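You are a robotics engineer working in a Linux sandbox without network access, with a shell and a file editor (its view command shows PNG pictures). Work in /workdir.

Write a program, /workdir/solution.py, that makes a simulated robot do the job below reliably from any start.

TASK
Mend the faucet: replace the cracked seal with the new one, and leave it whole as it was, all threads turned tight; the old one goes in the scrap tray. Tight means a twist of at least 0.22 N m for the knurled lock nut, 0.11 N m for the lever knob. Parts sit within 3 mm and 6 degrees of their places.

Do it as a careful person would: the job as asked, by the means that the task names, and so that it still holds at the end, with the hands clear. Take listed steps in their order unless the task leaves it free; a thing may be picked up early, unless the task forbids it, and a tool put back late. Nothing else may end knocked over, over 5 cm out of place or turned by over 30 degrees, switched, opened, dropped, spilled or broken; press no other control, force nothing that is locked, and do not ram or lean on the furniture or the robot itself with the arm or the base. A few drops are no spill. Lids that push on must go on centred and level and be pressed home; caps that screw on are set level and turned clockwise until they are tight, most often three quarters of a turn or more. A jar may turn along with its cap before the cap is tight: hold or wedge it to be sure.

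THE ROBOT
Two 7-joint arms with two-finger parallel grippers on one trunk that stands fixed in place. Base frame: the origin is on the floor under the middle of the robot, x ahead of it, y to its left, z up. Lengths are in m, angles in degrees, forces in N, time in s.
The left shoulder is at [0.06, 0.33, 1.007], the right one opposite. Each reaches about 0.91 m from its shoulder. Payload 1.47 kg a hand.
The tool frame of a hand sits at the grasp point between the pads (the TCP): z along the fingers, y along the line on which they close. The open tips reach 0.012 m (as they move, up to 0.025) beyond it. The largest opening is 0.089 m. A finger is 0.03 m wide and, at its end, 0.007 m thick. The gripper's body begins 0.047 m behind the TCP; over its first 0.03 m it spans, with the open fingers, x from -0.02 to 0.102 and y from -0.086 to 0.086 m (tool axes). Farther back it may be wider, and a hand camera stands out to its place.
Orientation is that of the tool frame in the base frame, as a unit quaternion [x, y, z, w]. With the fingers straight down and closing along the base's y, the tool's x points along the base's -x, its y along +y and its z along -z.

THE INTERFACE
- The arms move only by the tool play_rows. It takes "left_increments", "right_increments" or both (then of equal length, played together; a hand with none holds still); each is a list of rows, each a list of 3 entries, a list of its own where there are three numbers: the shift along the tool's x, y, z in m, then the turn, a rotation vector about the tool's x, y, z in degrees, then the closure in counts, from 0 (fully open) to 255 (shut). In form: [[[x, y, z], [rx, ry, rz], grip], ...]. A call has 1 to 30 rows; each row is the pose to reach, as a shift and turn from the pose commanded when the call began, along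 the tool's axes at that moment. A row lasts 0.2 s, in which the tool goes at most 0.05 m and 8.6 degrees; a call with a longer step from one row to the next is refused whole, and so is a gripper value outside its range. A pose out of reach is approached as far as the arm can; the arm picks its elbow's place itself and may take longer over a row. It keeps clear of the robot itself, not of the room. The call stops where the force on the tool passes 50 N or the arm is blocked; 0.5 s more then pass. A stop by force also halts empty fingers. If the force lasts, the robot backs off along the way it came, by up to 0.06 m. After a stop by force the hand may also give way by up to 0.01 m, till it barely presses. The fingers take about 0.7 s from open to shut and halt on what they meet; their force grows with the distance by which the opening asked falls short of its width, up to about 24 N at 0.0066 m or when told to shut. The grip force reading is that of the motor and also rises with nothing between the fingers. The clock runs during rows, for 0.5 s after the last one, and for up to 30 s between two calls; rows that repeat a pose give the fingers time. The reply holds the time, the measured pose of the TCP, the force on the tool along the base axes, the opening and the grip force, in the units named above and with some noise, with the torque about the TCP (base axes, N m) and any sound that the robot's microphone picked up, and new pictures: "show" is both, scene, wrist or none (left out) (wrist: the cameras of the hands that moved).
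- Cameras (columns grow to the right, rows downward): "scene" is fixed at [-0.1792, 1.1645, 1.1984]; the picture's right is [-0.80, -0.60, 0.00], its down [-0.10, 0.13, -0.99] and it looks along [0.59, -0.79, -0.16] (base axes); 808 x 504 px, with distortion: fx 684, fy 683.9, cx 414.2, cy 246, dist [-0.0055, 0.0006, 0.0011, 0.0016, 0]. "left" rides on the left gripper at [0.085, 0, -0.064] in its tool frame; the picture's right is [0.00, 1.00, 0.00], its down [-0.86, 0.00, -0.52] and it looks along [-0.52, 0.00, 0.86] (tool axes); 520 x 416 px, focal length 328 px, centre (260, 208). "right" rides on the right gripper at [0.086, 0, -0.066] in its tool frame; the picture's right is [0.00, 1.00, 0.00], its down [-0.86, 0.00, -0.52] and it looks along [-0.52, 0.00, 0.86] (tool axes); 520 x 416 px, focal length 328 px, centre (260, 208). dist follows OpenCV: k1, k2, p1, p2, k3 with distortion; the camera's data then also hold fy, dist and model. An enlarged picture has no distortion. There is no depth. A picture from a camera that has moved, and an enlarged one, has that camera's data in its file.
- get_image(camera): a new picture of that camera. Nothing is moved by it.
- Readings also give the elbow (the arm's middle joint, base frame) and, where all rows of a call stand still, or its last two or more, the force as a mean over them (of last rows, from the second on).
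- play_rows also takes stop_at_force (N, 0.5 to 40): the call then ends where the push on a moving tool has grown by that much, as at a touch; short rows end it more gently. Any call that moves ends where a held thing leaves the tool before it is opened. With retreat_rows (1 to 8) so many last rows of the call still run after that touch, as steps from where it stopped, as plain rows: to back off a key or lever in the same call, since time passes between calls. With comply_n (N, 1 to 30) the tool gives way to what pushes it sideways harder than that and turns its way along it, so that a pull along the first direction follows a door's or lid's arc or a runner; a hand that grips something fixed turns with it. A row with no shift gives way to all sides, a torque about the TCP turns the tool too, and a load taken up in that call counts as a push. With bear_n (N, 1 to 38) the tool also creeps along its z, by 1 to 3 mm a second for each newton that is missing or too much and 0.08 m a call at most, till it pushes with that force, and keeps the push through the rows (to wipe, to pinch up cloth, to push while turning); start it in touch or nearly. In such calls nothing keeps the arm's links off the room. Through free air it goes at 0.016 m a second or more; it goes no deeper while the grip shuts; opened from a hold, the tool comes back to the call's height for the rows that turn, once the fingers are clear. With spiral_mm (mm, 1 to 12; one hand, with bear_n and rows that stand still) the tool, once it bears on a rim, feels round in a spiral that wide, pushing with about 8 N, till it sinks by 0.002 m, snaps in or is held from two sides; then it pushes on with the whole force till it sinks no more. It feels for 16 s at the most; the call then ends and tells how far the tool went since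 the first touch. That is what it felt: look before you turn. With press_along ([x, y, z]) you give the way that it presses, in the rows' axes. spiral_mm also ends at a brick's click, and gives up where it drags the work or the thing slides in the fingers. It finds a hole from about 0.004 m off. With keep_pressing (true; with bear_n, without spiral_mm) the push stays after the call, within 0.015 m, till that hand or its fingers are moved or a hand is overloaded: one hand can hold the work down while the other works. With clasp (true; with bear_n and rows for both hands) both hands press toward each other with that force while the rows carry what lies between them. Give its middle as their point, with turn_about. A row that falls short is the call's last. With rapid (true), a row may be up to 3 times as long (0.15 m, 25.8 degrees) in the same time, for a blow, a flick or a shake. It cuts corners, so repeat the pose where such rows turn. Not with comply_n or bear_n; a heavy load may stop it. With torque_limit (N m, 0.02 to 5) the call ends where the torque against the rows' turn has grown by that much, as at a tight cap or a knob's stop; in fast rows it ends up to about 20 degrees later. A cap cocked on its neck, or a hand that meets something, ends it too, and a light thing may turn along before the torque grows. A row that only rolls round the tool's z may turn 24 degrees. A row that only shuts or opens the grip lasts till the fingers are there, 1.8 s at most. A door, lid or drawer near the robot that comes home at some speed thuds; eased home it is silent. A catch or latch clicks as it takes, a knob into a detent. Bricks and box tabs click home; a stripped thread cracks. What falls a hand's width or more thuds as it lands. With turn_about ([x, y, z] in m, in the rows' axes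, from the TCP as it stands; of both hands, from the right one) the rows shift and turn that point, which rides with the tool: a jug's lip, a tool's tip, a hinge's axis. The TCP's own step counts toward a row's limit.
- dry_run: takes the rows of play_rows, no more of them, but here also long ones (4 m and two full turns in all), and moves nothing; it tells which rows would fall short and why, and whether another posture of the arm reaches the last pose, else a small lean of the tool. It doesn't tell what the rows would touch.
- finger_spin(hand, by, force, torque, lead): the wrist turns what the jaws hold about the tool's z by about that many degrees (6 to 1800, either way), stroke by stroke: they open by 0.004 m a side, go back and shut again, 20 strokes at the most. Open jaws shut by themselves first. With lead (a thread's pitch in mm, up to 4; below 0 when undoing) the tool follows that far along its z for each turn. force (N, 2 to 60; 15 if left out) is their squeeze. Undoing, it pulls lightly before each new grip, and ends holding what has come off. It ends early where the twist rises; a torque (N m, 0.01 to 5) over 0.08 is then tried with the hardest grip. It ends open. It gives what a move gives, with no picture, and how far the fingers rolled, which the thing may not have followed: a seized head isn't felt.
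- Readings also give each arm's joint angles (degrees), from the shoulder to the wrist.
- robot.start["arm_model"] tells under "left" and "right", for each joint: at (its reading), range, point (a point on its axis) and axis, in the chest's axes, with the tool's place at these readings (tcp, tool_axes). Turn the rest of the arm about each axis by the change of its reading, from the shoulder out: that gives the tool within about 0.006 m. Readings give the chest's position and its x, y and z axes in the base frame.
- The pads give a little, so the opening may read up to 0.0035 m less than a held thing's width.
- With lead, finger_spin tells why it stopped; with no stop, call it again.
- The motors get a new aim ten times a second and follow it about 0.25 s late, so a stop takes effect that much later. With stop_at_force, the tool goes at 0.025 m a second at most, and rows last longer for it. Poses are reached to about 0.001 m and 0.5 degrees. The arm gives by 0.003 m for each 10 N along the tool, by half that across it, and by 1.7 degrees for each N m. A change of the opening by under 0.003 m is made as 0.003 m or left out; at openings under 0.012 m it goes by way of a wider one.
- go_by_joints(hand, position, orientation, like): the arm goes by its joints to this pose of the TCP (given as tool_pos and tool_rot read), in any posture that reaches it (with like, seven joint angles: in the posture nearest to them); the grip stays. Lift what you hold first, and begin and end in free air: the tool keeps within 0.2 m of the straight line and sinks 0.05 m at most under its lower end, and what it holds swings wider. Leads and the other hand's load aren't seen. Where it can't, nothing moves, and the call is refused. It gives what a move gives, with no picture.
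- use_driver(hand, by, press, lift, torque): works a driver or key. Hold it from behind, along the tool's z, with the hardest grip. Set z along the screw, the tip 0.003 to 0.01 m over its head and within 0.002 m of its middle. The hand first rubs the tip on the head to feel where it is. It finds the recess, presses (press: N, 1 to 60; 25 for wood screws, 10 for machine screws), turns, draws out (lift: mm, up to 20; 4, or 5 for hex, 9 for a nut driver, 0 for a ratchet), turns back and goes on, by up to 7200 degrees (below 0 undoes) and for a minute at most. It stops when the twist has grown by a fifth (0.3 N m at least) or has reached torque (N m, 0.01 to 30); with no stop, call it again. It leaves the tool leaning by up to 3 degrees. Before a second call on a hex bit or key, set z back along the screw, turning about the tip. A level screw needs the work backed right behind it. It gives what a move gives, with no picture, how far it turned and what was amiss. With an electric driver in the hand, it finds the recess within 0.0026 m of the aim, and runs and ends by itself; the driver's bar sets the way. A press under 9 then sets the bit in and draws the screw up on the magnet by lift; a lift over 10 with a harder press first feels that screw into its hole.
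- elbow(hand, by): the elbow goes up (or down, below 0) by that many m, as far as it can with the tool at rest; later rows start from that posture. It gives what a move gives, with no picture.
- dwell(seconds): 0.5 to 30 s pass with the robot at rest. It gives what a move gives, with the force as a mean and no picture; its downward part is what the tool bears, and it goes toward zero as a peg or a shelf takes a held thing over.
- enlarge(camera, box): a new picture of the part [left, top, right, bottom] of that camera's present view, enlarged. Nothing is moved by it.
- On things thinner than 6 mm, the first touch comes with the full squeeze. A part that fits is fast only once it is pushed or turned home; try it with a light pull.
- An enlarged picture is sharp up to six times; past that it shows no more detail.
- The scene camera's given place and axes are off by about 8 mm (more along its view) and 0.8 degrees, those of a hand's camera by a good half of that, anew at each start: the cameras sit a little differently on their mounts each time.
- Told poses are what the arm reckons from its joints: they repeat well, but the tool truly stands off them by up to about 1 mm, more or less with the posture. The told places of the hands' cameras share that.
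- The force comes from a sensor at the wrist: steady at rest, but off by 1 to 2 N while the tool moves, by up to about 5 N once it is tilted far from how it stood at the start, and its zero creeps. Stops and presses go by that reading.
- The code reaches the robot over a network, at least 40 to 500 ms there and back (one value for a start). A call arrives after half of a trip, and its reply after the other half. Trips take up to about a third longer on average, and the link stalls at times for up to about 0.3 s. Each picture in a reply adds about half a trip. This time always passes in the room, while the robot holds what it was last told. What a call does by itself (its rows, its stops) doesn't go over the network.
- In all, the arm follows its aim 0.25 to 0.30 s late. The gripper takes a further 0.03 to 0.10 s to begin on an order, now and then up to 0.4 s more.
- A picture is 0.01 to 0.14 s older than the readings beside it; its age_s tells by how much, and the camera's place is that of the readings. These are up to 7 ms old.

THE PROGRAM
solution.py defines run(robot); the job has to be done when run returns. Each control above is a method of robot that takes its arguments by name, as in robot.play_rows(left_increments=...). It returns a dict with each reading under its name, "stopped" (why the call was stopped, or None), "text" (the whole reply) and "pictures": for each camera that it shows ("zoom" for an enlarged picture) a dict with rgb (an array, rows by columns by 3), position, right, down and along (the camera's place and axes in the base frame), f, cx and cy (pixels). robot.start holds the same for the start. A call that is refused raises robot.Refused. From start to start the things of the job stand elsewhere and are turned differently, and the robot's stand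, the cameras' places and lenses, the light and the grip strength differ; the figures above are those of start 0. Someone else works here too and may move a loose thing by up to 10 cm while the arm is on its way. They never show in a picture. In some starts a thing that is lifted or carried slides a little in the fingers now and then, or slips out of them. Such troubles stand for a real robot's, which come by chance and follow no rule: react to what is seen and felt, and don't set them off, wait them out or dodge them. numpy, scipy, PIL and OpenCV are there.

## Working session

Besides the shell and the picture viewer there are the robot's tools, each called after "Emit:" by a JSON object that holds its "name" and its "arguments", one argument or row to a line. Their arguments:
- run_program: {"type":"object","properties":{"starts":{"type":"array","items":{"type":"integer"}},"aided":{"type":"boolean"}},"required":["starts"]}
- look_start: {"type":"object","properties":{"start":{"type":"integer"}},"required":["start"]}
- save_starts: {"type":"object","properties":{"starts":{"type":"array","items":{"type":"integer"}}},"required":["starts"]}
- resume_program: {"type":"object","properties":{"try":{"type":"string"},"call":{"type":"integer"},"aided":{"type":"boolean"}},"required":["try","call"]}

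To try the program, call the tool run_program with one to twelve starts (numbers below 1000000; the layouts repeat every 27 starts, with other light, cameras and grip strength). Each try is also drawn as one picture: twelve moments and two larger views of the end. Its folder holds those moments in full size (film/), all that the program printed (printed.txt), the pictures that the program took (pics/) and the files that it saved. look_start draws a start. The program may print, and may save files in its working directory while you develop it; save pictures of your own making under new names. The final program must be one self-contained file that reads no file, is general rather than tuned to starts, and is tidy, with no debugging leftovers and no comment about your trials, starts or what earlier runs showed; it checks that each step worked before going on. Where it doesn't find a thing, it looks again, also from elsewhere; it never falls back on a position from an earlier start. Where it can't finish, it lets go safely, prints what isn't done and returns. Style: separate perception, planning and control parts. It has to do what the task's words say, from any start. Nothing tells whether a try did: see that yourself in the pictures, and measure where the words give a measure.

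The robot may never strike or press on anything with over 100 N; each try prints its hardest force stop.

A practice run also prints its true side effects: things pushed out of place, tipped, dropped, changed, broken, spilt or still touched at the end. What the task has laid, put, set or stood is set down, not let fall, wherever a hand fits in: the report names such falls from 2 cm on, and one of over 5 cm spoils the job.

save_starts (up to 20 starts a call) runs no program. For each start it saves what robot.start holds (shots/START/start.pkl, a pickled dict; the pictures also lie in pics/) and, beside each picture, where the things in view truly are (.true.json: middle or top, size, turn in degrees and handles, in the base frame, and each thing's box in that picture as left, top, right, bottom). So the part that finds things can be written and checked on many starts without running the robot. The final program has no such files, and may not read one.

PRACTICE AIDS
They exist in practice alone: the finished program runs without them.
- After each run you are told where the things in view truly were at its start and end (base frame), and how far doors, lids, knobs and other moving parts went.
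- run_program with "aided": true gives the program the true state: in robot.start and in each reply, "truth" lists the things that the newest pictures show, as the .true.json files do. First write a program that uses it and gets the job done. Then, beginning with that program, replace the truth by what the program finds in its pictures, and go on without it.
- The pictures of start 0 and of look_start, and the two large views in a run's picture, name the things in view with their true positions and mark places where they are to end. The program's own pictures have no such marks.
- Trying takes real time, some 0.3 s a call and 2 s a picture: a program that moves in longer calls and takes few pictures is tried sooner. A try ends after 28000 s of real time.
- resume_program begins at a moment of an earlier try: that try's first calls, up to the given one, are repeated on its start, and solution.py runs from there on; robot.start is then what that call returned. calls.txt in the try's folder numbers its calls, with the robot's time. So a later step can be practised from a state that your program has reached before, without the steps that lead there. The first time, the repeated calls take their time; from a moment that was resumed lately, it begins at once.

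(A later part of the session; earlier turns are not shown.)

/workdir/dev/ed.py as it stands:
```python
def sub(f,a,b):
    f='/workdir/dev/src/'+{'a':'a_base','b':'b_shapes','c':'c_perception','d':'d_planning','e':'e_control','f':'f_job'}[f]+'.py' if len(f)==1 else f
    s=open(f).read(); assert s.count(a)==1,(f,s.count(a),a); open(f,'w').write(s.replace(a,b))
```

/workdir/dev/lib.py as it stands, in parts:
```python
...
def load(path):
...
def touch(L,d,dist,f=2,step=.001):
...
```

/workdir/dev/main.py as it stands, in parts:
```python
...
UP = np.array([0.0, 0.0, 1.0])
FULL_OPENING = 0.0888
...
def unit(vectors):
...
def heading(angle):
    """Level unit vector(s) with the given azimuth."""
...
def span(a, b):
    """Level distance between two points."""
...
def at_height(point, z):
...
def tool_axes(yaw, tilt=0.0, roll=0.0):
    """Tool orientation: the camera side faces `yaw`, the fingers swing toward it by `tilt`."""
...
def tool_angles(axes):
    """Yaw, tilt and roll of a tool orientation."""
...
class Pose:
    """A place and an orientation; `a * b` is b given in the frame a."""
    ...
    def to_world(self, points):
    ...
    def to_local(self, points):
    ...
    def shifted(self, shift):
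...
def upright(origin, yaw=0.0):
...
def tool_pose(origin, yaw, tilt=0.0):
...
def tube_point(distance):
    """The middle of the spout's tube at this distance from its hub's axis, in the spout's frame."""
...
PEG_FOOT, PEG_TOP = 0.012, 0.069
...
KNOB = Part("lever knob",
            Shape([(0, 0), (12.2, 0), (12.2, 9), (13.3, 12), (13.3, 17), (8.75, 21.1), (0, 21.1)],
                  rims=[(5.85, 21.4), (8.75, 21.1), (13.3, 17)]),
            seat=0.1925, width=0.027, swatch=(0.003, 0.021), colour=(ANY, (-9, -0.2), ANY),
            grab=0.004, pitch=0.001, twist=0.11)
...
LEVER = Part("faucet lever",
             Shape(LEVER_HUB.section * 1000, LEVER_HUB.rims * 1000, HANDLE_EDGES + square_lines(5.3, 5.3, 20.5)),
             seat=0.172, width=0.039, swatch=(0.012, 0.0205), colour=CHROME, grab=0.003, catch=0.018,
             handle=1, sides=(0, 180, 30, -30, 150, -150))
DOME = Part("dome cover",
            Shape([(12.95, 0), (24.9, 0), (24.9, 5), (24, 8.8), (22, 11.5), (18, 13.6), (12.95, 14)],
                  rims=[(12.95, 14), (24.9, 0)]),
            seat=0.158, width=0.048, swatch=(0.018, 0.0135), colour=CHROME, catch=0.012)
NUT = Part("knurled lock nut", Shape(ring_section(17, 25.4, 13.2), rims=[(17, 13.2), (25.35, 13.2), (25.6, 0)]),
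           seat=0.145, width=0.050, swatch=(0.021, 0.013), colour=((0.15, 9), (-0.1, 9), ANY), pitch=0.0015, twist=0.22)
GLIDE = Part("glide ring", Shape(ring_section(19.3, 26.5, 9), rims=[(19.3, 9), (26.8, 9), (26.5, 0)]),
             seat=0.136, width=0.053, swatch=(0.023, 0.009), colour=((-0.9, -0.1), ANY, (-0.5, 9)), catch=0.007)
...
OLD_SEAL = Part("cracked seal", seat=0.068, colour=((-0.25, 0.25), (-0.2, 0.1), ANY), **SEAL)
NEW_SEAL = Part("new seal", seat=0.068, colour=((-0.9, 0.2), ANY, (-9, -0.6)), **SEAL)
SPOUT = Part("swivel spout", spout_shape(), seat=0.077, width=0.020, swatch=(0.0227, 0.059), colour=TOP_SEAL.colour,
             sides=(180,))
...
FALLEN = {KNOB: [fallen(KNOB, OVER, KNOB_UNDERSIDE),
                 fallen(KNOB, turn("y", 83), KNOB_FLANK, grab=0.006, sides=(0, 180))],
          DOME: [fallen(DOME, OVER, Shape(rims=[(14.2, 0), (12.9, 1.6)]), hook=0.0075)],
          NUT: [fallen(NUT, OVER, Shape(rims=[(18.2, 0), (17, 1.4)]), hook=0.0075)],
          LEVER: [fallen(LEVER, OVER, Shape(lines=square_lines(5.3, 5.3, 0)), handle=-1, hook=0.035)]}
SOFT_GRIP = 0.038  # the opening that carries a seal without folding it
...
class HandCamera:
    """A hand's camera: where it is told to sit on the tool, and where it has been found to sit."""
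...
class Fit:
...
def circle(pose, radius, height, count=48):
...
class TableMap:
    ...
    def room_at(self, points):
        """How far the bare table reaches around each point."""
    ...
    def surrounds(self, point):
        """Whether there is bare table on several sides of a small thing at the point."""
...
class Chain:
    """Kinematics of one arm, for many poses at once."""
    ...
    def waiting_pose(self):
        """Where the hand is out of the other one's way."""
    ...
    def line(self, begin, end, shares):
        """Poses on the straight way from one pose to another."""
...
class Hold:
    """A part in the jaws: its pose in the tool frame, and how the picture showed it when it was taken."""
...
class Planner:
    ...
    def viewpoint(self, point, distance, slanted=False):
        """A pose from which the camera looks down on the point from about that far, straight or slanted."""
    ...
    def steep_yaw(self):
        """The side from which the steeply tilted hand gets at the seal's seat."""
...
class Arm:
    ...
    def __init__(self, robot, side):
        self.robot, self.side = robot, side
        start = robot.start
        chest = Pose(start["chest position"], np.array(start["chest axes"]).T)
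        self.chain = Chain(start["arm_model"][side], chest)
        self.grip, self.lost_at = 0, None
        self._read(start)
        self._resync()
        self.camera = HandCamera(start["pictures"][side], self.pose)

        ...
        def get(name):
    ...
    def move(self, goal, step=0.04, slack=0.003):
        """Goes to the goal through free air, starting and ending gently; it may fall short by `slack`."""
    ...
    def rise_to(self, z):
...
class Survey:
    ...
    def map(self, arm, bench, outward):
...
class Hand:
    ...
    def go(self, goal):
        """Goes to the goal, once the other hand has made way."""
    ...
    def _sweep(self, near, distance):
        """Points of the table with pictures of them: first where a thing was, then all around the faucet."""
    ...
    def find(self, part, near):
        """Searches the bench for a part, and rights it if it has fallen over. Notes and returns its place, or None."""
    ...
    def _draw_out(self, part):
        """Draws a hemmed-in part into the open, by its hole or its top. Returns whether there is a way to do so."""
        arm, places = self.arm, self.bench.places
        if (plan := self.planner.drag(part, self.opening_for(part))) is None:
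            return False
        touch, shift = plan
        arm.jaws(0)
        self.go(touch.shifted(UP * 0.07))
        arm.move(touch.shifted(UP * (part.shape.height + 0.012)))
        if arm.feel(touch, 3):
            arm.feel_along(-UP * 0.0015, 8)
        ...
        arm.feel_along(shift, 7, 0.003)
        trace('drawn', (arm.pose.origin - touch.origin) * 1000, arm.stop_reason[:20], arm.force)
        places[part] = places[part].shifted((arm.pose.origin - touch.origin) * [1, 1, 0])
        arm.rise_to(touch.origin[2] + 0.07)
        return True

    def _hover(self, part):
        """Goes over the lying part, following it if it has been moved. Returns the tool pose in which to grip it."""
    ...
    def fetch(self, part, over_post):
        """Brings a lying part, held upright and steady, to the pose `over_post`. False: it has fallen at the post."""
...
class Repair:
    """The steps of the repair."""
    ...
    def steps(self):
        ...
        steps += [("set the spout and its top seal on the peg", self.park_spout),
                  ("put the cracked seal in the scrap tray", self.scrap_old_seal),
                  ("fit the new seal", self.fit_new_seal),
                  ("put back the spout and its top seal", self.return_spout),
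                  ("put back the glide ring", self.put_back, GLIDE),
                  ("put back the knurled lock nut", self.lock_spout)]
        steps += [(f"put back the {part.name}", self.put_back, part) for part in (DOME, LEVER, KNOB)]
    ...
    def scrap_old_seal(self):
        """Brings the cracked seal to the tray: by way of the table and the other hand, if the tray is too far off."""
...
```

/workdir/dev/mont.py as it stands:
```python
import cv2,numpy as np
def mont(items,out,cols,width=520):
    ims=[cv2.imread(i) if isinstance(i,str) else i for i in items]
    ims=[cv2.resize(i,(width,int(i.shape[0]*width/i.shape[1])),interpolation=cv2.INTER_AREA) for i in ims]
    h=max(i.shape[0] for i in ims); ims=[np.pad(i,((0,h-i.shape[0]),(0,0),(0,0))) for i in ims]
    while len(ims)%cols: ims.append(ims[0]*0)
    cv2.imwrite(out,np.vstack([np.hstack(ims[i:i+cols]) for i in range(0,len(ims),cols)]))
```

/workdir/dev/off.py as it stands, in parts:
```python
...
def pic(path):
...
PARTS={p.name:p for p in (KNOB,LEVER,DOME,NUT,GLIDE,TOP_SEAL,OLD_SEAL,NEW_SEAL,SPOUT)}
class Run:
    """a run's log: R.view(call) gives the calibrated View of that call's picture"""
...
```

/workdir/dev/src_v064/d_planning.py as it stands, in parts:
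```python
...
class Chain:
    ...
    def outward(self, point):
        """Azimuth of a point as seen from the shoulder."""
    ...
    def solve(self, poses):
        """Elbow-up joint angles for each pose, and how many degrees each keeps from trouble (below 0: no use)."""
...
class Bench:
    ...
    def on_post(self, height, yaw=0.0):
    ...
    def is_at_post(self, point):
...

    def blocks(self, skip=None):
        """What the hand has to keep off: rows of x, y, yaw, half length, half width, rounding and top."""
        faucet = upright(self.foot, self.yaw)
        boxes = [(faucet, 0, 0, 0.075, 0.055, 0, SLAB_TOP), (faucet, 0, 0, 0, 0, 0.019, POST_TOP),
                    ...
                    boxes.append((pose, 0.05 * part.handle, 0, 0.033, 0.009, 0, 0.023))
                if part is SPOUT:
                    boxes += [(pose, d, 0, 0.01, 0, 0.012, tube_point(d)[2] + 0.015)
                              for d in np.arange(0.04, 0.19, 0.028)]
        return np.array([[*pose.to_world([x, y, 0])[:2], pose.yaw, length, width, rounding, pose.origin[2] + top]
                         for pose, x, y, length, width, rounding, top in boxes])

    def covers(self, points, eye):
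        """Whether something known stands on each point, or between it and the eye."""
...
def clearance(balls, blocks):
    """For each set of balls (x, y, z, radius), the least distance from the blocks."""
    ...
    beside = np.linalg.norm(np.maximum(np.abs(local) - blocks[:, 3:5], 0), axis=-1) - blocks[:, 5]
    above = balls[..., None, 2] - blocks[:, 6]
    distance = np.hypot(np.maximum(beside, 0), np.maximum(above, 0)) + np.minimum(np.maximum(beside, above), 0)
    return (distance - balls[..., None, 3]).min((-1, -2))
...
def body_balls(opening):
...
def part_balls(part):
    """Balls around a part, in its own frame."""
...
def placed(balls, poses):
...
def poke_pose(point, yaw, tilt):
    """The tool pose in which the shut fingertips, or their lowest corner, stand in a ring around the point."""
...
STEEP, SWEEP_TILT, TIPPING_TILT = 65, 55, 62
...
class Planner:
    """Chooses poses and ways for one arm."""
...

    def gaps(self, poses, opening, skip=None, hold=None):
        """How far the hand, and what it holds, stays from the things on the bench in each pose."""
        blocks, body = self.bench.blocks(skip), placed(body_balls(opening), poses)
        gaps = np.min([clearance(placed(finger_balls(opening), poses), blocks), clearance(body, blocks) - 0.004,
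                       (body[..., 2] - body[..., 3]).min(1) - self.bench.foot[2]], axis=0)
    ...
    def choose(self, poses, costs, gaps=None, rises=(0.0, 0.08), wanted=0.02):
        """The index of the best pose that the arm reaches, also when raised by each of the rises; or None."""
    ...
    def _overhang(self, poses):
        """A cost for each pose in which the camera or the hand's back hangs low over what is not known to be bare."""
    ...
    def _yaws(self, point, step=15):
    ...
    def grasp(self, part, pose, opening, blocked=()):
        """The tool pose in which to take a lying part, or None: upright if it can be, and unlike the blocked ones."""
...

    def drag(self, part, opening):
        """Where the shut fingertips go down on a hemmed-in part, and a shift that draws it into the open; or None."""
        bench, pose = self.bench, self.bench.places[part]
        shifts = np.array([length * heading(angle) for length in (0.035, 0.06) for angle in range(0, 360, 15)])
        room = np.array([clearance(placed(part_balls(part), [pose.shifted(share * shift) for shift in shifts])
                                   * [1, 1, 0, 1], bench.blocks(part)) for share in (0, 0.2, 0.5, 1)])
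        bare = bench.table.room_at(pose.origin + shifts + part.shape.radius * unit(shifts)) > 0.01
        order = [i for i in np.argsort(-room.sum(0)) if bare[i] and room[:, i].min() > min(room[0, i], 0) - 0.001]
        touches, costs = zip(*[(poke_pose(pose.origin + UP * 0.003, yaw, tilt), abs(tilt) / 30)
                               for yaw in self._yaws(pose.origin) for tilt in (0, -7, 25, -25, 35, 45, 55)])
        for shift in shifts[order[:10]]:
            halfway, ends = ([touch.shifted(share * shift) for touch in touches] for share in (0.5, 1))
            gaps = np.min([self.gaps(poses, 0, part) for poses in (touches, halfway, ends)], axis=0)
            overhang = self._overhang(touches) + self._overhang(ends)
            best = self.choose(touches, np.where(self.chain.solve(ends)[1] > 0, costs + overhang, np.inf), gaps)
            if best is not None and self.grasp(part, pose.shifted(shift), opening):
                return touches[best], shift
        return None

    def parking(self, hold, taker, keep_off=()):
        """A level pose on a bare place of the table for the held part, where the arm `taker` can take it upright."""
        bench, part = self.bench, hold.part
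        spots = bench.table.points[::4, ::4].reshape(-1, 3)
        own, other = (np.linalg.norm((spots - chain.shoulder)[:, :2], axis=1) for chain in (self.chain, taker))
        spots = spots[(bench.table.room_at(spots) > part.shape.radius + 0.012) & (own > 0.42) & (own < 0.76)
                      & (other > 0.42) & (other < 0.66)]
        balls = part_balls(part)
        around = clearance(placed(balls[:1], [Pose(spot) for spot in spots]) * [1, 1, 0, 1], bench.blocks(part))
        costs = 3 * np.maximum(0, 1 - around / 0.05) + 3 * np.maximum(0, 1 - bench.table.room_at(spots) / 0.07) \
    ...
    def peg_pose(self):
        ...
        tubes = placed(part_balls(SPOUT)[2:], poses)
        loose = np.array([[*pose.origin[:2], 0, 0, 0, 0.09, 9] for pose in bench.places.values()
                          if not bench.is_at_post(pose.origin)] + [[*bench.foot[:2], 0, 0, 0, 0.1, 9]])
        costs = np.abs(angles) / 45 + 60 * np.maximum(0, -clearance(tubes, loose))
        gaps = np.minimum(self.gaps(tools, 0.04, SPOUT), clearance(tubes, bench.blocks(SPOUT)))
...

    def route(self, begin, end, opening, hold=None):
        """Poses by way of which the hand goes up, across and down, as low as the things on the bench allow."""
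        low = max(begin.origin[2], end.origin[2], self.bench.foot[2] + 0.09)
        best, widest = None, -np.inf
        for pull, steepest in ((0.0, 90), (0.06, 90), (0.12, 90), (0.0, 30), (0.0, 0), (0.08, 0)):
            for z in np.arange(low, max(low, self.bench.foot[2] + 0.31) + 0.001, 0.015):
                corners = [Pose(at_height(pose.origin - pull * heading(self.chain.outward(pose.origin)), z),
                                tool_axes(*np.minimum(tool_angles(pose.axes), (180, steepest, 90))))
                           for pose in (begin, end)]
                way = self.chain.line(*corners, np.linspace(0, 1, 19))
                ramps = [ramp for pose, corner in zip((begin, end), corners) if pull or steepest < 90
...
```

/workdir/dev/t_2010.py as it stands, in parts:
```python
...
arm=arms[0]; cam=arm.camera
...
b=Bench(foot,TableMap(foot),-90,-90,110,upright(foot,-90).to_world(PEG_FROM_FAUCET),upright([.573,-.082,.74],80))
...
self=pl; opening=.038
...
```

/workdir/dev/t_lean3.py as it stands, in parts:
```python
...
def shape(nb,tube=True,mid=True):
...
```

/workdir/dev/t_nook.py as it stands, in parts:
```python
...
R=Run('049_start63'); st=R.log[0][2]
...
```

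```bash
cd /workdir/dev; cat > e5.py <<'EOF'
from ed import sub
sub('d','''    def blocks(self, skip=None):
        """What the hand has to keep off: rows of x, y, yaw, half length, half width, rounding and top."""
''','''    def blocks(self, skip=None, stooping=False):
        """What the hand has to keep off: rows of x, y, yaw, half length, half width, rounding, top and bottom.

        All blocks reach down through the table, so that the way up from a free place is free too;
        only for a `stooping` hand is there room under the spout's tube.
        """
''')
sub('d','''                if part is SPOUT:
                    boxes += [(pose, d, 0, 0.01, 0, 0.012, tube_point(d)[2] + 0.015)
                              for d in np.arange(0.04, 0.19, 0.028)]
        return np.array([[*pose.to_world([x, y, 0])[:2], pose.yaw, length, width, rounding, pose.origin[2] + top]
                         for pose, x, y, length, width, rounding, top in boxes])
''','''                if part is SPOUT:
                    boxes += [(pose, d, 0, 0.01, 0, 0.012, z + 0.015, min(z, 0.072) - 0.017 if stooping else -9)
                              for d, _, z in map(tube_point, np.arange(0.04, 0.19, 0.028))]
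        return np.array([[*pose.to_world([x, y, 0])[:2], pose.yaw, length, width, rounding,
                          *(pose.origin[2] + np.r_[levels, -9][:2])]
                         for pose, x, y, length, width, rounding, *levels in boxes])
''')
sub('d','''    above = balls[..., None, 2] - blocks[:, 6]
''','''    above = np.maximum(balls[..., None, 2] - blocks[:, 6], blocks[:, 7] - balls[..., None, 2])
''')
sub('d','''    def gaps(self, poses, opening, skip=None, hold=None):
        """How far the hand, and what it holds, stays from the things on the bench in each pose."""
        blocks, body = self.bench.blocks(skip), placed(body_balls(opening), poses)
''','''    def gaps(self, poses, opening, skip=None, hold=None, stooping=False):
        """How far the hand, and what it holds, stays from the things on the bench in each pose."""
        blocks, body = self.bench.blocks(skip, stooping), placed(body_balls(opening), poses)
''')
sub('d','''        loose = np.array([[*pose.origin[:2], 0, 0, 0, 0.09, 9] for pose in bench.places.values()
                          if not bench.is_at_post(pose.origin)] + [[*bench.foot[:2], 0, 0, 0, 0.1, 9]])
''','''        loose = np.array([[*pose.origin[:2], 0, 0, 0, 0.09, 9, -9] for pose in bench.places.values()
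                          if not bench.is_at_post(pose.origin)] + [[*bench.foot[:2], 0, 0, 0, 0.1, 9, -9]])
''')
old=open('src/d_planning.py').read(); a=old.index('    def drag('); b=old.index('    def parking(')
sub('d',old[a:b],'''    def drag(self, part, opening):
        """Where the shut fingertips go down on a hemmed-in part, and a shift that draws it into the open; or None.

        The hand comes in by the way that it leaves, a little higher.
        """
        bench, pose = self.bench, self.bench.places[part]
        shifts = np.array([length * heading(angle) for length in (0.035, 0.06, 0.085) for angle in range(0, 360, 15)])
        ways = np.array([placed(part_balls(part), [pose.shifted(share * shift) for shift in shifts]) * [1, 1, 0, 1]
                         for share in (0, 0.2, 0.5, 1)])
        room = clearance(ways, bench.blocks(part, stooping=True))
        free = room.min(0) > np.minimum(room[0], 0) - 0.001
        free &= bench.table.room_at(pose.origin + shifts + part.shape.radius * unit(shifts)) > 0.01
        gain = clearance(ways, bench.blocks(part)).sum(0) - 1.3 * np.linalg.norm(shifts, axis=1)
        touches, costs = zip(*[(poke_pose(pose.origin + UP * 0.003, yaw, tilt), abs(tilt) / 30)
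                               for yaw in self._yaws(pose.origin) for tilt in (0, -7, 25, -25, 35, 45, 55, STEEP)])
        over = UP * (part.shape.height + 0.012)
        for shift in shifts[[i for i in np.argsort(-gain) if free[i]][:20]]:
            ends = [touch.shifted(shift) for touch in touches]
            gaps = [self.gaps([touch.shifted(step) for touch in touches], 0, part, stooping=True)
                    for step in (0, over, shift / 2, shift / 2 + over)]
            costs_there = np.where(self.chain.solve(ends)[1] > 0, costs + self._overhang(ends), np.inf)
            best = self.choose(touches, costs_there + self._overhang(touches),
                               np.min([*gaps, self.gaps(ends, 0, part)], axis=0))
            if best is not None and self.grasp(part, pose.shifted(shift), opening):
                return touches[best], shift
        return None

''')
sub('f','''        self.go(touch.shifted(UP * 0.07))
        arm.move(touch.shifted(UP * (part.shape.height + 0.012)))
''','''        self.go(touch.shifted(shift + UP * 0.07))
        for way_in in (shift, 0):
            arm.move(touch.shifted(way_in + UP * (part.shape.height + 0.012)), step=0.02)
''')
sub('f','''        places[part] = places[part].shifted((arm.pose.origin - touch.origin) * [1, 1, 0])
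        arm.rise_to(touch.origin[2] + 0.07)
''','''        places[part] = places[part].shifted((arm.pose.origin - touch.origin) * [1, 1, 0])
        arm.rise_to(touch.origin[2] + part.shape.height + 0.012)
        arm.move(Pose(at_height(touch.origin + shift, arm.aim.origin[2]), touch.axes), step=0.02)
        arm.rise_to(touch.origin[2] + 0.07)
''')
sub('d','''        for pull, steepest in ((0.0, 90), (0.06, 90), (0.12, 90), (0.0, 30), (0.0, 0), (0.08, 0)):
            for z in np.arange(low, max(low, self.bench.foot[2] + 0.31) + 0.001, 0.015):
                corners = [Pose(at_height(pose.origin - pull * heading(self.chain.outward(pose.origin)), z),
                                tool_axes(*np.minimum(tool_angles(pose.axes), (180, steepest, 90))))
                           for pose in (begin, end)]
''','''        for pull, steepest in ((0, 90), (0.06, 90), (0.12, 90), (0, 30), (0, 0), (0.08, 0), (0.16, 0), (0.24, 0)):
            for z in np.arange(low, max(low, self.bench.foot[2] + 0.31) + 0.001, 0.015):
                corners = [self._corner(pose, z, pull, steepest) for pose in (begin, end)]
''')
sub('d','''    def route(self, begin, end, opening, hold=None):
''','''    def _corner(self, pose, z, pull, steepest):
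        """The pose at another height, drawn toward the shoulder where it is far out, and tilted no more than that."""
        pull = np.clip(span(pose.origin, self.chain.shoulder) - 0.38, 0, pull)
        return Pose(at_height(pose.origin - pull * heading(self.chain.outward(pose.origin)), z),
                    tool_axes(*np.minimum(tool_angles(pose.axes), (180, steepest, 90))))

    def route(self, begin, end, opening, hold=None):
''')
EOF
PYTHONPATH=. python3 e5.py; python3 build.py; python3 t_2010.py | head -6 | tail -2
cat > t_under.py <<'EOF'
from t_nook import *
import time
def row2(a):
    foot,yaw,name,y,peg=a; part=PARTS[name]; b=bench(foot,yaw); P=Planner(CH['left'],R.cam,b); P2=Planner(CH['right'],R.cam,b); out=''
    sp=upright(b.peg+UP*PEG_FOOT,yaw+200) if peg else b.on_post(SPOUT.seat,yaw+200)
    for x in np.arange(.05,.23,.02):
        b.places={}; pose=Pose(at_height(sp.to_world([x,y,0]),.74)); B=b.blocks()
        ball=np.array([[[*pose.origin,part.shape.radius]]]); l=upright(b.foot,yaw).to_local(pose.origin)
        if clearance(ball,B[1:])[0]<0 or (abs(l[0])<.075 and abs(l[1])<.055): out+='#   '; continue
        b.places={part:pose,SPOUT:sp}; op=part.width+.013+.002
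        g=P.grasp(part,pose,op)
        if g is not None: out+='.   ' if tool_angles(g.axes)[1]<1 else 't   '
        elif d:=P.drag(part,op): out+=f'{tool_angles(d[0].axes)[1]:<4.0f}'
        elif P2.grasp(part,pose,op) is not None: out+='o   '
        else: out+='X   '
    return out
if __name__=='__main__':
  with Pool(2) as p:
    for name in sys.argv[2:]:
        ys=[.045,.03,.015,0,-.015,-.03,-.045]; t=time.time()
        cols=[p.map(row2,[(f,yw,name,y,int(sys.argv[1])) for y in ys]) for f,yw in (((.67,.21,.74),-90),((.67,.06,.74),-90),((.644,.162,.74),-45))]
        print(name,time.time()-t)
        for y,*c in zip(ys,*cols): print(f'{y:6.3f}',' | '.join(c))
EOF
timeout 550 python3 t_under.py 0 "dome cover" "lever knob"
```

```text
lines 2427
[(array([0.6349, 0.031 , 0.919 ]), array([18.3578,  0.    , -0.2196])), (array([0.4374, 0.2856, 0.919 ]), array([-97.3896,  -0.    ,  -0.2196])), (array([0.5822, 0.2687, 0.844 ]), array([-97.3896,  54.9864,  -0.2196]))]
[-97.3896  54.9864  -0.2196] [0.5822 0.2687 0.844 ]
dome cover 27.07809329032898
 0.045 #   #   #   #   55  t   t   t   t    | #   #   #   #   55  t   t   t   t    | #   #   #   #   -25 t   t   t   t   
 0.030 #   #   #   #   55  55  55  t   t    | #   #   #   #   55  55  t   t   t    | #   #   #   #   55  t   t   t   t   
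 0.015 #   #   #   X   55  55  65  t   t    | #   #   #   55  55  55  55  t   t    | #   #   #   65  55  55  55  55  55  
 0.000 #   #   #   X   X   X   65  t   t    | #   #   #   X   65  65  65  t   t    | #   #   #   65  65  65  65  65  55  
-0.015 #   #   #   X   X   X   65  t   t    | #   #   #   65  X   65  65  t   t    | #   #   #   X   65  65  65  t   t   
-0.030 #   #   65  65  X   65  65  65  t    | #   #   65  65  65  65  65  t   t    | #   #   X   X   55  55  55  t   t   
-0.045 #   #   65  -25 -25 -25 -25 -25 t    | #   #   65  -25 -25 -25 -25 t   t    | #   #   55  55  -25 -25 t   t   t   
lever knob 32.1688916683197
 0.045 #   #   #   t   t   t   t   t   t    | #   #   #   55  t   t   t   t   t    | #   #   #   45  t   t   t   t   t   
 0.030 #   #   #   55  55  55  55  55  t    | #   #   #   55  55  55  t   t   t    | #   #   #   55  t   t   t   t   t   
 0.015 #   #   #   X   55  55  65  65  t    | #   #   #   55  55  55  55  65  t    | #   #   #   65  55  55  55  55  55  
 0.000 #   #   X   X   X   X   65  t   t    | #   #   X   X   65  65  65  t   t    | #   #   X   65  65  65  65  65  55  
-0.015 #   #   X   X   X   X   65  65  t    | #   #   65  65  X   65  65  65  t    | #   #   X   X   65  65  65  t   t   
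-0.030 #   #   65  65  55  65  65  65  t    | #   #   65  65  65  65  65  55  t    | #   #   X   X   55  55  55  t   t   
-0.045 #   #   65  -25 t   t   t   t   t    | #   #   65  65  t   t   t   t   t    | #   #   X   55  t   t   t   t   t   
```

```bash
cd /workdir/dev; PYTHONPATH=. python3 - <<'EOF'
from ed import sub
sub('d','''                               for yaw in self._yaws(pose.origin) for tilt in (0, -7, 25, -25, 35, 45, 55, STEEP)])''',
'''                               for yaw in self._yaws(pose.origin) for tilt in (0, -7, 25, -25, 35, -35, 45, 55, STEEP)])''')
EOF
python3 build.py; timeout 550 python3 t_under.py 0 "dome cover"
cat > t_u2.py <<'EOF'
from t_nook import *
b=bench((.67,.21,.74),-90); P=Planner(CH['left'],R.cam,b); part=DOME
pose=Pose([.648,.322,.74]); b.places={part:pose,SPOUT:b.on_post(SPOUT.seat,110)}
for tilt in (65,55,-25,-35,-42):
  yaws=np.arange(-135,136,15); t=[poke_pose(pose.origin+UP*.003,y,tilt) for y in yaws]
  print(tilt); print(yaws); print((P.gaps(t,0,part,stooping=True)*1000).round().astype(int)); print(P.chain.solve(t)[1].round().astype(int))
EOF
python3 t_u2.py
```

```text
lines 2427
dome cover 22.59702730178833
 0.045 #   #   #   #   55  t   t   t   t    | #   #   #   #   -35 t   t   t   t    | #   #   #   #   -35 t   t   t   t   
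 0.030 #   #   #   #   55  55  55  t   t    | #   #   #   #   55  -35 t   t   t    | #   #   #   #   -35 t   t   t   t   
 0.015 #   #   #   X   -35 -35 -35 t   t    | #   #   #   55  55  55  55  t   t    | #   #   #   65  -35 -35 -35 -35 -35 
 0.000 #   #   #   X   X   X   65  t   t    | #   #   #   X   65  65  65  t   t    | #   #   #   65  65  65  65  65  -35 
-0.015 #   #   #   X   X   X   65  t   t    | #   #   #   65  -35 -35 65  t   t    | #   #   #   -35 65  65  -35 t   t   
-0.030 #   #   65  65  -35 -35 -35 -35 t    | #   #   65  65  65  -35 -35 t   t    | #   #   -35 -35 55  -35 55  t   t   
-0.045 #   #   65  -25 -25 -35 -35 -35 t    | #   #   65  -25 -25 -35 -35 t   t    | #   #   55  55  -25 -35 t   t   t   
65
[-135 -120 -105  -90  -75  -60  -45  -30  -15    0   15   30   45   60   75   90  105  120  135]
[-24  -5   4 -10 -25 -25 -25 -25 -15  -5   1  -9 -19 -26 -32 -54 -52 -45 -32]
[-99 -99  11  22  18  13   6  -2 -11 -90 -10  -1   7  13  18  22   3 -99 -99]
55
[-135 -120 -105  -90  -75  -60  -45  -30  -15    0   15   30   45   60   75   90  105  120  135]
[-20  -2 -10 -19 -28 -31 -29 -29 -31 -28 -24 -25 -30 -33 -39 -69 -59 -54 -24]
[-99 -99  24  24  23  20  15   8  -4 -74  -3   9  16  20  23  24  25 -99 -99]
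-25
[-135 -120 -105  -90  -75  -60  -45  -30  -15    0   15   30   45   60   75   90  105  120  135]
[-45 -55 -49 -42 -52 -53 -40 -28 -18 -16 -26 -24 -17 -20 -32 -44 -47 -62 -57]
[ 6 15 25 34 43 49 40 33 27 25 28 33 41 50 42 33 24 14  5]
-35
[-135 -120 -105  -90  -75  -60  -45  -30  -15    0   15   30   45   60   75   90  105  120  135]
[-28 -37 -53 -51 -63 -48 -30 -19 -15 -17 -35 -29   2  -1 -17 -34 -38 -47 -40]
[  8  19  30  41  49  35  16 -99 -99 -99 -99 -99  19  36  50  40  29  18   7]
-42
[-135 -120 -105  -90  -75  -60  -45  -30  -15    0   15   30   45   60   75   90  105  120  135]
[-15 -25 -45 -52 -65 -46 -26 -24 -10 -16 -37 -29  -8   8  -6 -23 -30 -30 -30]
[ 13  24  35  47  42  21 -99 -99 -99 -99 -99 -99 -99  24  44  46  34  23  12]
```

```bash
cd /workdir/dev; cat >> t_u2.py <<'EOF'
print(P.drag(part,.063))
over=UP*.026
for yaw,tilt in ((-105,65),(15,65),(45,-35)):
  t=poke_pose(pose.origin+UP*.003,yaw,tilt)
  print(yaw,tilt,P.gaps([t,t.shifted(over)],0,part,stooping=True)*1000)
  for L in (.035,.06,.085):
    sh=[L*heading(a) for a in range(0,360,15)]
    print(L,(P.gaps([t.shifted(s) for s in sh],0,part)*1000).round().astype(int))
    print('  h',(P.gaps([t.shifted(s/2+over) for s in sh],0,part,stooping=True)*1000).round().astype(int))
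for L in (.035,.06,.085): print(L,[int(P.grasp(part,pose.shifted(L*heading(a)),.063) is not None) for a in range(0,360,15)])
EOF
python3 t_u2.py | tail -25
```

```text
None
-105 65 [4.1904 4.1904]
0.035 [ -2   7  11  11  11  11  11   4  -5 -14 -18 -25 -29 -31 -30 -28 -27 -24 -16  -7  -9 -15 -15 -10]
  h [  9  13  17  20  17  14  10   6   1  -3  -7 -10 -12 -13 -13 -12  -9  -6  -2   2   7   5   5   6]
0.06 [ -5   3   6  11  11  11  11   6 -10 -18 -19 -25 -33 -36 -35 -32 -32 -31 -25 -11 -20 -26 -31 -20]
  h [  3  10  17  24  27  21  14   7  -1  -9 -15 -21 -24 -26 -26 -23 -19 -13  -6   1  -1  -3  -4  -1]
0.085 [-21  -5  -5   8  11  11  11  11  -4  -7  -9 -21 -24 -24 -34 -54 -48 -34 -26 -23 -42 -43 -29 -20]
  h [  1  10  20  30  37  29  21  11   1 -10 -21 -31 -36 -34 -34 -34 -28 -20 -11  -4  -4  -7  -8  -5]
15 65 [1.2805 1.2805]
0.035 [-32 -34 -33 -30 -26 -20 -18 -18 -17 -15  -7  -1   3   5   4  -4  -9 -10 -15 -15 -18 -19 -21 -27]
  h [-15 -16 -16 -14 -12  -9  -5   0   4   9  13  16  18  13   9   4   1  -2  -4  -6  -6  -6 -10 -13]
0.06 [-33 -30 -31 -35 -30 -33 -20 -18 -15  -4   9  11  11  11   3  -5  -7  -9  -9 -17 -19 -24 -34 -34]
  h [-27 -29 -28 -26 -22 -16  -9  -1   6  14  21  26  22  14   8   2  -4  -7  -7  -9  -9 -11 -17 -23]
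0.085 [-32 -33 -32 -32 -31 -31 -26 -16 -13   7  11  11  11  11  11   3  -5  -5  -9 -16 -23 -30 -35 -36]
  h [-31 -31 -31 -35 -31 -23 -13  -2   9  19  29  35  26  16   7  -2  -4  -5  -7  -9 -11 -15 -19 -27]
45 -35 [1.5574 1.5574]
0.035 [-23 -15  -6   0   4   9   0  -9 -15 -18 -19 -23 -28 -30 -29 -26 -21 -21 -17 -26 -33 -31 -28 -29]
  h [ -6  -1   3   7  11  14  11   7   2  -2  -6  -9 -11 -12 -12 -11  -8  -7 -11 -14 -16 -15 -13 -10]
0.06 [-21  -8  -7  -7   0   7   9  -6 -16 -22 -27 -37 -45 -48 -47 -43 -35 -27 -21 -19 -30 -32 -32 -30]
  h [ -6  -3   2   8  14  20  16   8   0  -7 -14 -19 -23 -25 -24 -22 -17 -11 -17 -24 -26 -26 -21 -14]
0.085 [-12 -28  -9  -3   4  16  18  -3 -15 -23 -27 -41 -51 -56 -54 -51 -53 -37 -21 -16 -23 -24 -29 -20]
  h [ -6  -4   3  11  20  27  20   9  -2 -13 -22 -29 -28 -31 -30 -27 -21 -14 -17 -26 -26 -26 -24 -13]
0.035 [0, 0, 0, 0, 0, 0, 0, 0, 0, 0, 0, 0, 0, 0, 0, 0, 0, 0, 0, 0, 0, 0, 0, 0]
0.06 [0, 0, 1, 0, 1, 0, 0, 0, 0, 0, 0, 0, 0, 0, 0, 0, 0, 0, 0, 0, 0, 0, 0, 0]
0.085 [1, 1, 0, 1, 1, 1, 0, 1, 1, 1, 1, 1, 1, 1, 1, 0, 0, 0, 0, 0, 0, 0, 0, 1]
```

```bash
cd /workdir/dev; ls ../runs/*/log.pkl | wc -l; ls -d ../runs/0{54,57,63,71}_* | wc -l; cat > t_mc.py <<'EOF'
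"""planner Monte Carlo with a kinematic stand-in for the arm: t_mc.py kind first count"""
from off import *
import sys,types,traceback,collections,time
from multiprocessing import Pool
NAMES=sorted(d.split('/')[-2] for k in ('054','057','063','071') for d in glob.glob(f'/workdir/runs/{k}_*/log.pkl'))
RUNS={}
class FakeArm(Arm):
    def __init__(s,chain,cam,pose,world):
        s.chain,s.camera,s.aim,s.pose,s.world=chain,cam,pose,pose,world; s.width,s.squeeze,s.lost_at,s.stop_reason=FULL_OPENING,5,None,''; s.joints=np.zeros(7); s.force=np.zeros(3); s.worst=99
    def _to(s,goal):
        m=s.chain.solve(s.chain.line(s.aim,goal,(.25,.5,.75,1)))[1]
        if m[-1]==-99 and s.chain.solve([goal.shifted(-.012*unit(goal.origin-s.chain.shoulder))])[1][0]==-99: s.world['unreach'].append((goal.origin.round(3),tool_angles(goal.axes).round(),traceback.extract_stack()[-4].name))
        s.aim=s.pose=goal
    def move(s,goal,step=0,slack=0): s._to(goal)
    def feel(s,goal,force,step=0):
        s._to(goal); return False
    def jaws(s,o):
        s.width=max(o,s.world['width']) if o<=SOFT_GRIP else o
    def lift_elbow(s): pass
    def look(s): return types.SimpleNamespace(tool=s.aim,pose=s.aim)
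    def look_at(s,*a): return s.look()
class FakeHand(Hand):
    def measure(s,*a): return Fit(s.hold.pose,1)
    def _pick_out(s,part,view,point):
        w=s.arm.world
        if span(point,w['pose'].origin)>.17: return None
        if near:=s.planner.viewpoint(w['pose'].origin,.19,slanted=True):
            s.go(near); s.bench.places[w['form']]=w['pose']; return w['form']
    def tip_over(s):
        super().tip_over(); s.arm.world['form']=s.arm.world['part']
    def release(s,opening=None):
        super().release(opening); s.arm.world['pose']=upright(at_height(s.left_at.origin,s.bench.foot[2]),s.left_at.yaw); s.arm.world['ev'].append('set')
    def _draw_out(s,part):
        r=super()._draw_out(part)
        if r: s.arm.world['pose']=s.bench.places[part]; s.arm.world['ev'].append('drag')
        return r
    def pass_over(s,part):
        s.arm.world['ev'].append('pass'); return super().pass_over(part)
    def find_tray(s):
        for _ in s._sweep(s.bench.tray.origin,.36): return s.bench.tray
STEPS={'put back the glide ring':GLIDE,'put back the knurled lock nut':NUT,'put back the dome cover':DOME,'put back the faucet lever':LEVER,'put back the lever knob':KNOB,'fit the new seal':NEW_SEAL,'put the cracked seal in the scrap tray':OLD_SEAL}
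def scenario(a,show=False):
    kind,seed=a; rng=np.random.default_rng(seed)
    while True:
        name=NAMES[rng.integers(len(NAMES))]; R=RUNS.get(name) or RUNS.setdefault(name,Run(name))
        calls={pickle.loads(v)['step']:k for k,v in R.S['extra'].items()}
        step={'seal':'fit the new seal','tray':'put the cracked seal in the scrap tray'}.get(kind) or list(STEPS)[rng.integers(7)]
        if step in calls: break
    b=R.bench(calls[step]); b.table.revise=lambda *a:None; part=STEPS[step]; st=R.log[0][2]
    chest=Pose(st['chest position'],np.array(st['chest axes']).T); form=part
    old=b.places.pop(part,None)
    for _ in range(999):
        if kind=='tray':
            p=b.tray.shifted(rng.uniform(.03,.1)*heading(rng.uniform(0,360))); keep,b.tray=b.tray,None
            ok=clearance(np.array([[[*p.origin,.065]]]),b.blocks())[0]>0 and np.mean(b.table.room_at(circle(p,.05,0))>0)+np.mean(np.linalg.norm(circle(p,.05,0)-keep.origin,axis=1)<.075)>.9; b.tray=p if ok else keep
            pose=p
        else:
            centre=old.origin if kind=='seal' and old else b.foot
            pose=upright(at_height(centre+(rng.uniform(.03,.1) if kind=='seal' else rng.uniform(.07,.3))*heading(rng.uniform(0,360)),b.foot[2]),rng.uniform(-180,180))
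            if kind=='drop' and part in FALLEN and rng.random()<.25: form=FALLEN[part][rng.integers(len(FALLEN[part]))]
            else: form=part
            balls=placed(part_balls(form),[pose])*[1,1,0,1]
            blocks=b.blocks(stooping=True)
            ok=clearance(balls+[0,0,.745,0],blocks)[0]>-.002 and (b.table.surrounds(pose.origin) or span(pose.origin,b.foot)<.15)
        if ok: break
    world=dict(pose=pose,form=form,part=part,width=part.width if not part.rubber else .04,ev=[],unreach=[])
    chains=[Chain(st['arm_model'][s],chest) for s in (R.side,'right' if R.side=='left' else 'left')]
    idle_cam=HandCamera(pic(R.dir+'/pics/000_right.png'),Pose(st['right_tool_pos'],Rotation.from_quat(st['right_tool_rot']).as_matrix()))
    arm=FakeArm(chains[0],R.cam,tool_pose(b.foot+UP*.26,chains[0].outward(b.foot)),world); R.cam.error=.001; idle=FakeArm(chains[1],idle_cam,chains[1].waiting_pose(),world)
    main.Hand=FakeHand; main.find_lying=lambda *a,**k:world['pose']; main.shows_tray=lambda *a:True
    rep=Repair(arm,idle,b); hand=rep.hand; t=time.time(); res='ok'
    try:
        if part is OLD_SEAL:
            if kind=='tray':
                yaw=rep.planner.steep_yaw()
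                def lift(yaw):
                    arm.aim=arm.pose=tool_pose(b.foot+UP*.255,yaw,42); hand.hold=Hold(OLD_SEAL,Pose([-0.005,0,0.017],tool_axes(0,25).T),.03); arm.width=.03; return True
                rep.lift_old_seal=lift
            else: hand.find(part,pose.origin)
            rep.scrap_old_seal()
        else:
            hand.find(part,(old or pose).origin)
            yaw=b.lever_yaw if part is LEVER else rep.planner.steep_yaw() if part is NEW_SEAL else rep.outward+30*bool(part.pitch)
            hand.fetch(part,upright(at_height(b.foot,rep.clear),yaw))
    except Failure as e:
        res=str(e).replace(form.name,'X').replace(part.name,'X')+' @'+'>'.join(f.name for f in traceback.extract_tb(e.__traceback__)[1:-1])
        if show: traceback.print_exc()
    return dict(seed=seed,name=name,res=res,form=form.name,at=pose.origin[:2].round(3),local=upright(b.foot,b.yaw).to_local(pose.origin)[:2].round(3),ev=world['ev'],unreach=world['unreach'],t=time.time()-t,**(dict(rep=rep) if show else {}))
if __name__=='__main__':
    kind,first,count=sys.argv[1],int(sys.argv[2]),int(sys.argv[3])
    with Pool(2) as p: out=p.map(scenario,[(kind,s) for s in range(first,first+count)],4)
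    pickle.dump(out,open(f'/tmp/mc_{kind}.pkl','wb'))
    print(kind,len(out),'mean t',np.mean([o['t'] for o in out]).round(1),'unreach',sum(bool(o['unreach']) for o in out),collections.Counter(tuple(o['ev']) for o in out).most_common(6))
    for res,n in collections.Counter(o['res'] for o in out).most_common():
        print(n,res)
        if res!='ok':
            for o in [o for o in out if o['res']==res][:7]: print('     ',o['seed'],o['form'],o['at'],o['local'],o['ev'])
EOF
timeout 570 python3 t_mc.py seal 0 100
```

```text
148
48
seal 100 mean t 0.8 unreach 0 [((), 92), (('set',), 8)]
100 ok
```

```bash
cd /workdir/dev; export OMP_NUM_THREADS=1 OPENBLAS_NUM_THREADS=1; timeout 280 python3 t_mc.py seal 100 500;  timeout 280 python3 t_mc.py tray 0 300
```

```text
seal 500 mean t 0.7 unreach 0 [((), 432), (('set',), 64), (('drag',), 4)]
500 ok
tray 300 mean t 0.6 unreach 0 [(('set',), 272), (('set', 'set'), 23), (('set', 'set', 'set', 'set', 'set', 'set', 'set'), 5)]
295 ok
5 the X cannot be brought to the scrap tray @
      35 cracked seal [ 0.903 -0.001] [0.3   0.068] ['set', 'set', 'set', 'set', 'set', 'set', 'set']
      42 cracked seal [ 0.89  -0.012] [0.298 0.05 ] ['set', 'set', 'set', 'set', 'set', 'set', 'set']
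      191 cracked seal [ 0.893 -0.006] [0.296 0.058] ['set', 'set', 'set', 'set', 'set', 'set', 'set']
      231 cracked seal [0.879 0.017] [0.269 0.065] ['set', 'set', 'set', 'set', 'set', 'set', 'set']
      279 cracked seal [ 0.9   -0.002] [0.298 0.066] ['set', 'set', 'set', 'set', 'set', 'set', 'set']
```

```bash
cd /workdir/dev; export OMP_NUM_THREADS=1 OPENBLAS_NUM_THREADS=1; timeout 570 python3 t_mc.py drop 0 600
```

```text
drop 600 mean t 1.8 unreach 0 [(('set',), 264), ((), 204), (('pass',), 43), (('set', 'set'), 38), (('drag', 'set'), 32), (('drag',), 9)]
555 ok
26 the X cannot be got at @fetch>take>_hover>pass_over>pass_over
      33 faucet lever [0.838 0.051] [0.11  0.168] ['pass']
      37 lever knob [0.922 0.353] [-0.092  0.202] ['pass']
      43 lever knob [0.749 0.17 ] [-0.01   0.079] ['pass']
      75 knurled lock nut [0.888 0.002] [0.107 0.218] ['pass']
      77 new seal [0.533 0.184] [-0.143 -0.014] ['pass']
      121 lever knob [0.706 0.251] [ 0.132 -0.043] ['pass']
      124 new seal [0.916 0.112] [0.049 0.246] ['pass']
9 the X cannot be got at @find>take>_hover>pass_over>pass_over
      12 fallen knurled lock nut [0.938 0.165] [-0.005  0.267] ['pass']
      323 fallen knurled lock nut [0.902 0.12 ] [0.212 0.154] ['pass']
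      357 fallen knurled lock nut [0.641 0.223] [-0.113 -0.03 ] ['pass']
      378 fallen faucet lever [0.923 0.042] [0.067 0.253] ['pass']
      379 fallen lever knob [0.864 0.402] [-0.142  0.144] ['pass']
      409 fallen dome cover [0.871 0.27 ] [-0.009  0.151] ['pass']
      421 fallen knurled lock nut [0.705 0.376] [-0.116 -0.014] ['pass']
8 the X cannot be got at @scrap_old_seal>take>_hover>pass_over>pass_over
      46 cracked seal [0.915 0.305] [-0.146  0.244] ['pass']
      157 cracked seal [0.943 0.21 ] [-0.05   0.273] ['pass']
      174 cracked seal [0.874 0.04 ] [0.25  0.077] ['pass']
      208 cracked seal [0.729 0.379] [-0.219  0.06 ] ['pass']
      249 cracked seal [0.947 0.116] [0.145 0.226] ['pass']
      318 cracked seal [0.877 0.088] [0.218 0.113] ['pass']
      501 cracked seal [0.938 0.149] [0.012 0.268] ['pass']
1 there is no free way for the hand @fetch>take>_hover>_draw_out>_draw_out>go>travel
      278 lever knob [0.651 0.258] [-0.098 -0.02 ] []
1 there is no free way for the hand @fetch>set_down>_over_free_place>go>travel
      389 glide ring [0.475 0.253] [-0.184 -0.055] []
```

```bash
cd /workdir/dev; cat t_moved.py | head -30; python3 - <<'EOF'
import pickle,numpy as np
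out=pickle.load(open('/tmp/mc_drop.pkl','rb'))
for o in out:
    if o['res']!='ok' and o['at'][0]<.84: print(o['seed'],o['form'],o['at'],o['local'],o['res'][:22],o['name'])
d=np.array([min(np.hypot(o['at'][0]-.06,o['at'][1]-s) for s in(.33,-.33)) for o in out]); ok=np.array([o['res']=='ok' for o in out])
for lo in np.arange(.72,.92,.02): m=(d>=lo)&(d<lo+.02); print(round(lo,2),m.sum(),ok[m].sum())
EOF
```

```text
import sys
from off import *
for d in sorted(sum((glob.glob('/workdir/runs/'+a+'*') for a in sys.argv[1:]),[])):
    S=pickle.load(open(d+'/log.pkl','rb')); last={}; held={}
    for i,(n,k,r) in enumerate(S['log']):
        if 'left_tool_pos' in r:
            for name,(p,j) in last.items():
                if np.linalg.norm(p-r['left_tool_pos'])<.06: held[name]=i
        for t in (r.get('truth') or []) if r.get('pictures') else []:
            if 'centre' not in t or t['name'] not in list(PARTS)+['scrap tray']: continue
            p=np.array(t['centre']); o=last.get(t['name'])
            if o is not None and p[2]<.77 and o[0][2]<.77 and span(p,o[0])>.003 and held.get(t['name'],-1)<o[1]: print(d.split('/')[-1],t['name'],o,'->',p,i,'t',S['log'][i-1][2].get('t'),round(span(p,o[0]),3))
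            last[t['name']]=(p,i)
33 faucet lever [0.838 0.051] [0.11  0.168] the X cannot be got at 071_start1115
43 lever knob [0.749 0.17 ] [-0.01   0.079] the X cannot be got at 071_start1000
77 new seal [0.533 0.184] [-0.143 -0.014] the X cannot be got at 063_start123
121 lever knob [0.706 0.251] [ 0.132 -0.043] the X cannot be got at 063_start159
127 glide ring [0.634 0.272] [-0.112 -0.037] the X cannot be got at 071_start1000
208 cracked seal [0.729 0.379] [-0.219  0.06 ] the X cannot be got at 071_start1115
256 new seal [0.583 0.248] [-0.103  0.018] the X cannot be got at 063_start97
278 lever knob [0.651 0.258] [-0.098 -0.02 ] there is no free way f 071_start1000
357 fallen knurled lock nut [0.641 0.223] [-0.113 -0.03 ] the X cannot be got at 071_start1063
389 glide ring [0.475 0.253] [-0.184 -0.055] there is no free way f 063_start128
421 fallen knurled lock nut [0.705 0.376] [-0.116 -0.014] the X cannot be got at 063_start125
566 cracked seal [0.785 0.391] [-0.231  0.114] the X cannot be got at 071_start1061
0.72 42 41
0.74 31 31
0.76 25 25
0.78 33 33
0.8 23 20
0.82 15 12
0.84 10 6
0.86 8 0
0.88 10 0
0.9 6 0
0.92 0 0
```

```bash
cd /workdir/dev; python3 t_moved.py 2>&1 | tail -30 | cut -c1-160
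```

```text
(no output)
```

```bash
cd /workdir/dev; timeout 500 python3 t_moved.py 04 05 06 071 2>&1 | cut -c1-170 | awk '{print}' | tail -50
```

```text
040_start1 lever knob (array([0.518, 0.151, 0.75 ]), 672) -> [0.495 0.083 0.75 ] 678 t 1232.4 0.072
043_start27 knurled lock nut (array([0.503, 0.349, 0.747]), 17) -> [ 0.608 -0.02   0.766] 31 t 685.9 0.384
043_start27 knurled lock nut (array([ 0.576, -0.027,  0.765]), 73) -> [ 0.574 -0.033  0.766] 75 t 763.7 0.006
043_start27 knurled lock nut (array([ 0.574, -0.033,  0.766]), 75) -> [ 0.569 -0.041  0.766] 77 t 766.7 0.009
043_start27 knurled lock nut (array([ 0.569, -0.041,  0.766]), 77) -> [ 0.566 -0.046  0.766] 79 t 769.6 0.006
043_start27 knurled lock nut (array([ 0.566, -0.046,  0.766]), 79) -> [ 0.555 -0.048  0.746] 81 t 772.1 0.011
043_start27 lever knob (array([0.502, 0.254, 0.751]), 109) -> [0.541 0.382 0.755] 118 t 840.6 0.134
046_start27 dome cover (array([ 0.55 , -0.01 ,  0.747]), 340) -> [0.718 0.482 0.747] 370 t 1419.2 0.52
048_start11 faucet lever (array([0.711, 0.464, 0.751]), 853) -> [0.708 0.465 0.751] 862 t 1730.2 0.003
048_start37 lever knob (array([0.518, 0.151, 0.75 ]), 501) -> [ 0.159 -0.067  0.059] 505 t 921.7 0.42
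048_start38 dome cover (array([0.503, 0.283, 0.747]), 564) -> [0.502 0.293 0.747] 574 t 1092.1 0.01
049_start37 faucet lever (array([ 0.551, -0.084,  0.751]), 634) -> [ 0.558 -0.061  0.751] 643 t 1272.8 0.024
050_start89 new seal (array([ 0.71 , -0.048,  0.744]), 380) -> [ 0.701 -0.061  0.744] 388 t 708.5 0.016
050_start89 new seal (array([ 0.701, -0.061,  0.744]), 388) -> [ 0.671 -0.102  0.744] 393 t 713.8 0.051
050_start90 dome cover (array([0.673, 0.502, 0.747]), 719) -> [0.67  0.553 0.747] 731 t 1409.4 0.051
050_start90 dome cover (array([0.67 , 0.553, 0.747]), 748) -> [0.738 0.508 0.747] 766 t 1466.8 0.082
050_start90 dome cover (array([0.738, 0.508, 0.747]), 786) -> [0.809 0.494 0.747] 804 t 1529.5 0.072
051_start111 glide ring (array([0.539, 0.371, 0.744]), 493) -> [0.574 0.446 0.744] 499 t 877.8 0.083
051_start112 faucet lever (array([0.709, 0.465, 0.751]), 325) -> [0.748 0.51  0.751] 335 t 663.2 0.06
051_start92 faucet lever (array([0.709, 0.465, 0.751]), 316) -> [0.638 0.499 0.751] 326 t 585.2 0.079
052_start136 cracked seal (array([ 0.477, -0.149,  0.744]), 402) -> [ 0.475 -0.145  0.744] 408 t 781.5 0.004
052_start136 new seal (array([ 0.626, -0.004,  0.744]), 449) -> [0.624 0.    0.745] 456 t 869.4 0.004
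052_start142 cracked seal (array([ 0.487, -0.02 ,  0.744]), 393) -> [ 0.49  -0.024  0.744] 400 t 791.2 0.005
Traceback (most recent call last):
  File "/workdir/dev/t_moved.py", line 4, in <module>
    S=pickle.load(open(d+'/log.pkl','rb')); last={}; held={}
                  ~~~~^^^^^^^^^^^^^^^^^^^
FileNotFoundError: [Errno 2] No such file or directory: '/workdir/runs/054_start14/log.pkl'
```

```bash
cd /workdir/dev; cat > t_mc2.py <<'EOF'
from t_mc import *
def picture(o,S=1400):
    rep=o['rep']; b=rep.bench; im=np.full((700,700,3),60,np.uint8)
    def px(p): return (int(350-(p[1]-b.foot[1])*S),int(350-(p[0]-b.foot[0])*S))
    g=np.stack(np.meshgrid(b.foot[0]-(np.arange(700)-350)/S,b.foot[1]-(np.arange(700)-350)/S,[.74],indexing='ij'),-1)[:,:,0]
    im[b.table.room_at(g)>0]=(150,190,220)
    for x,y,yaw,l,w,r,top,_ in sorted(b.blocks().tolist(),key=lambda r:r[6]):
        P=upright([x,y,0],yaw); pts=np.vstack([P.to_world([sx*l,sy*w,0])+r*heading(np.arange(0,360,20)) for sx in(-1,1) for sy in(-1,1)])
        cv2.fillConvexPoly(im,cv2.convexHull(np.array([px(p) for p in pts])),(int(min(255,80+(top-.74)*1200)),90,40))
    cv2.circle(im,px([*o['at'],0]),8,(0,0,255),-1); cv2.circle(im,px(rep.arm.aim.origin),6,(0,255,0),-1)
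    cv2.putText(im,f"{o['seed']} {o['form']} {o['res'][:20]}",(5,25),0,.9,(255,255,255),2); return im
if __name__=='__main__':
    ims=[picture(scenario(('drop',int(s)),False) if 0 else scenario(('drop',int(s)),True)) for s in sys.argv[1:]]
    mont(ims,'/tmp/m1.png',4,380)
EOF
python3 t_mc2.py 33 43 77 121 127 208 256 278 357 389 421 566 2>/dev/null
```

```text
(no output)
```

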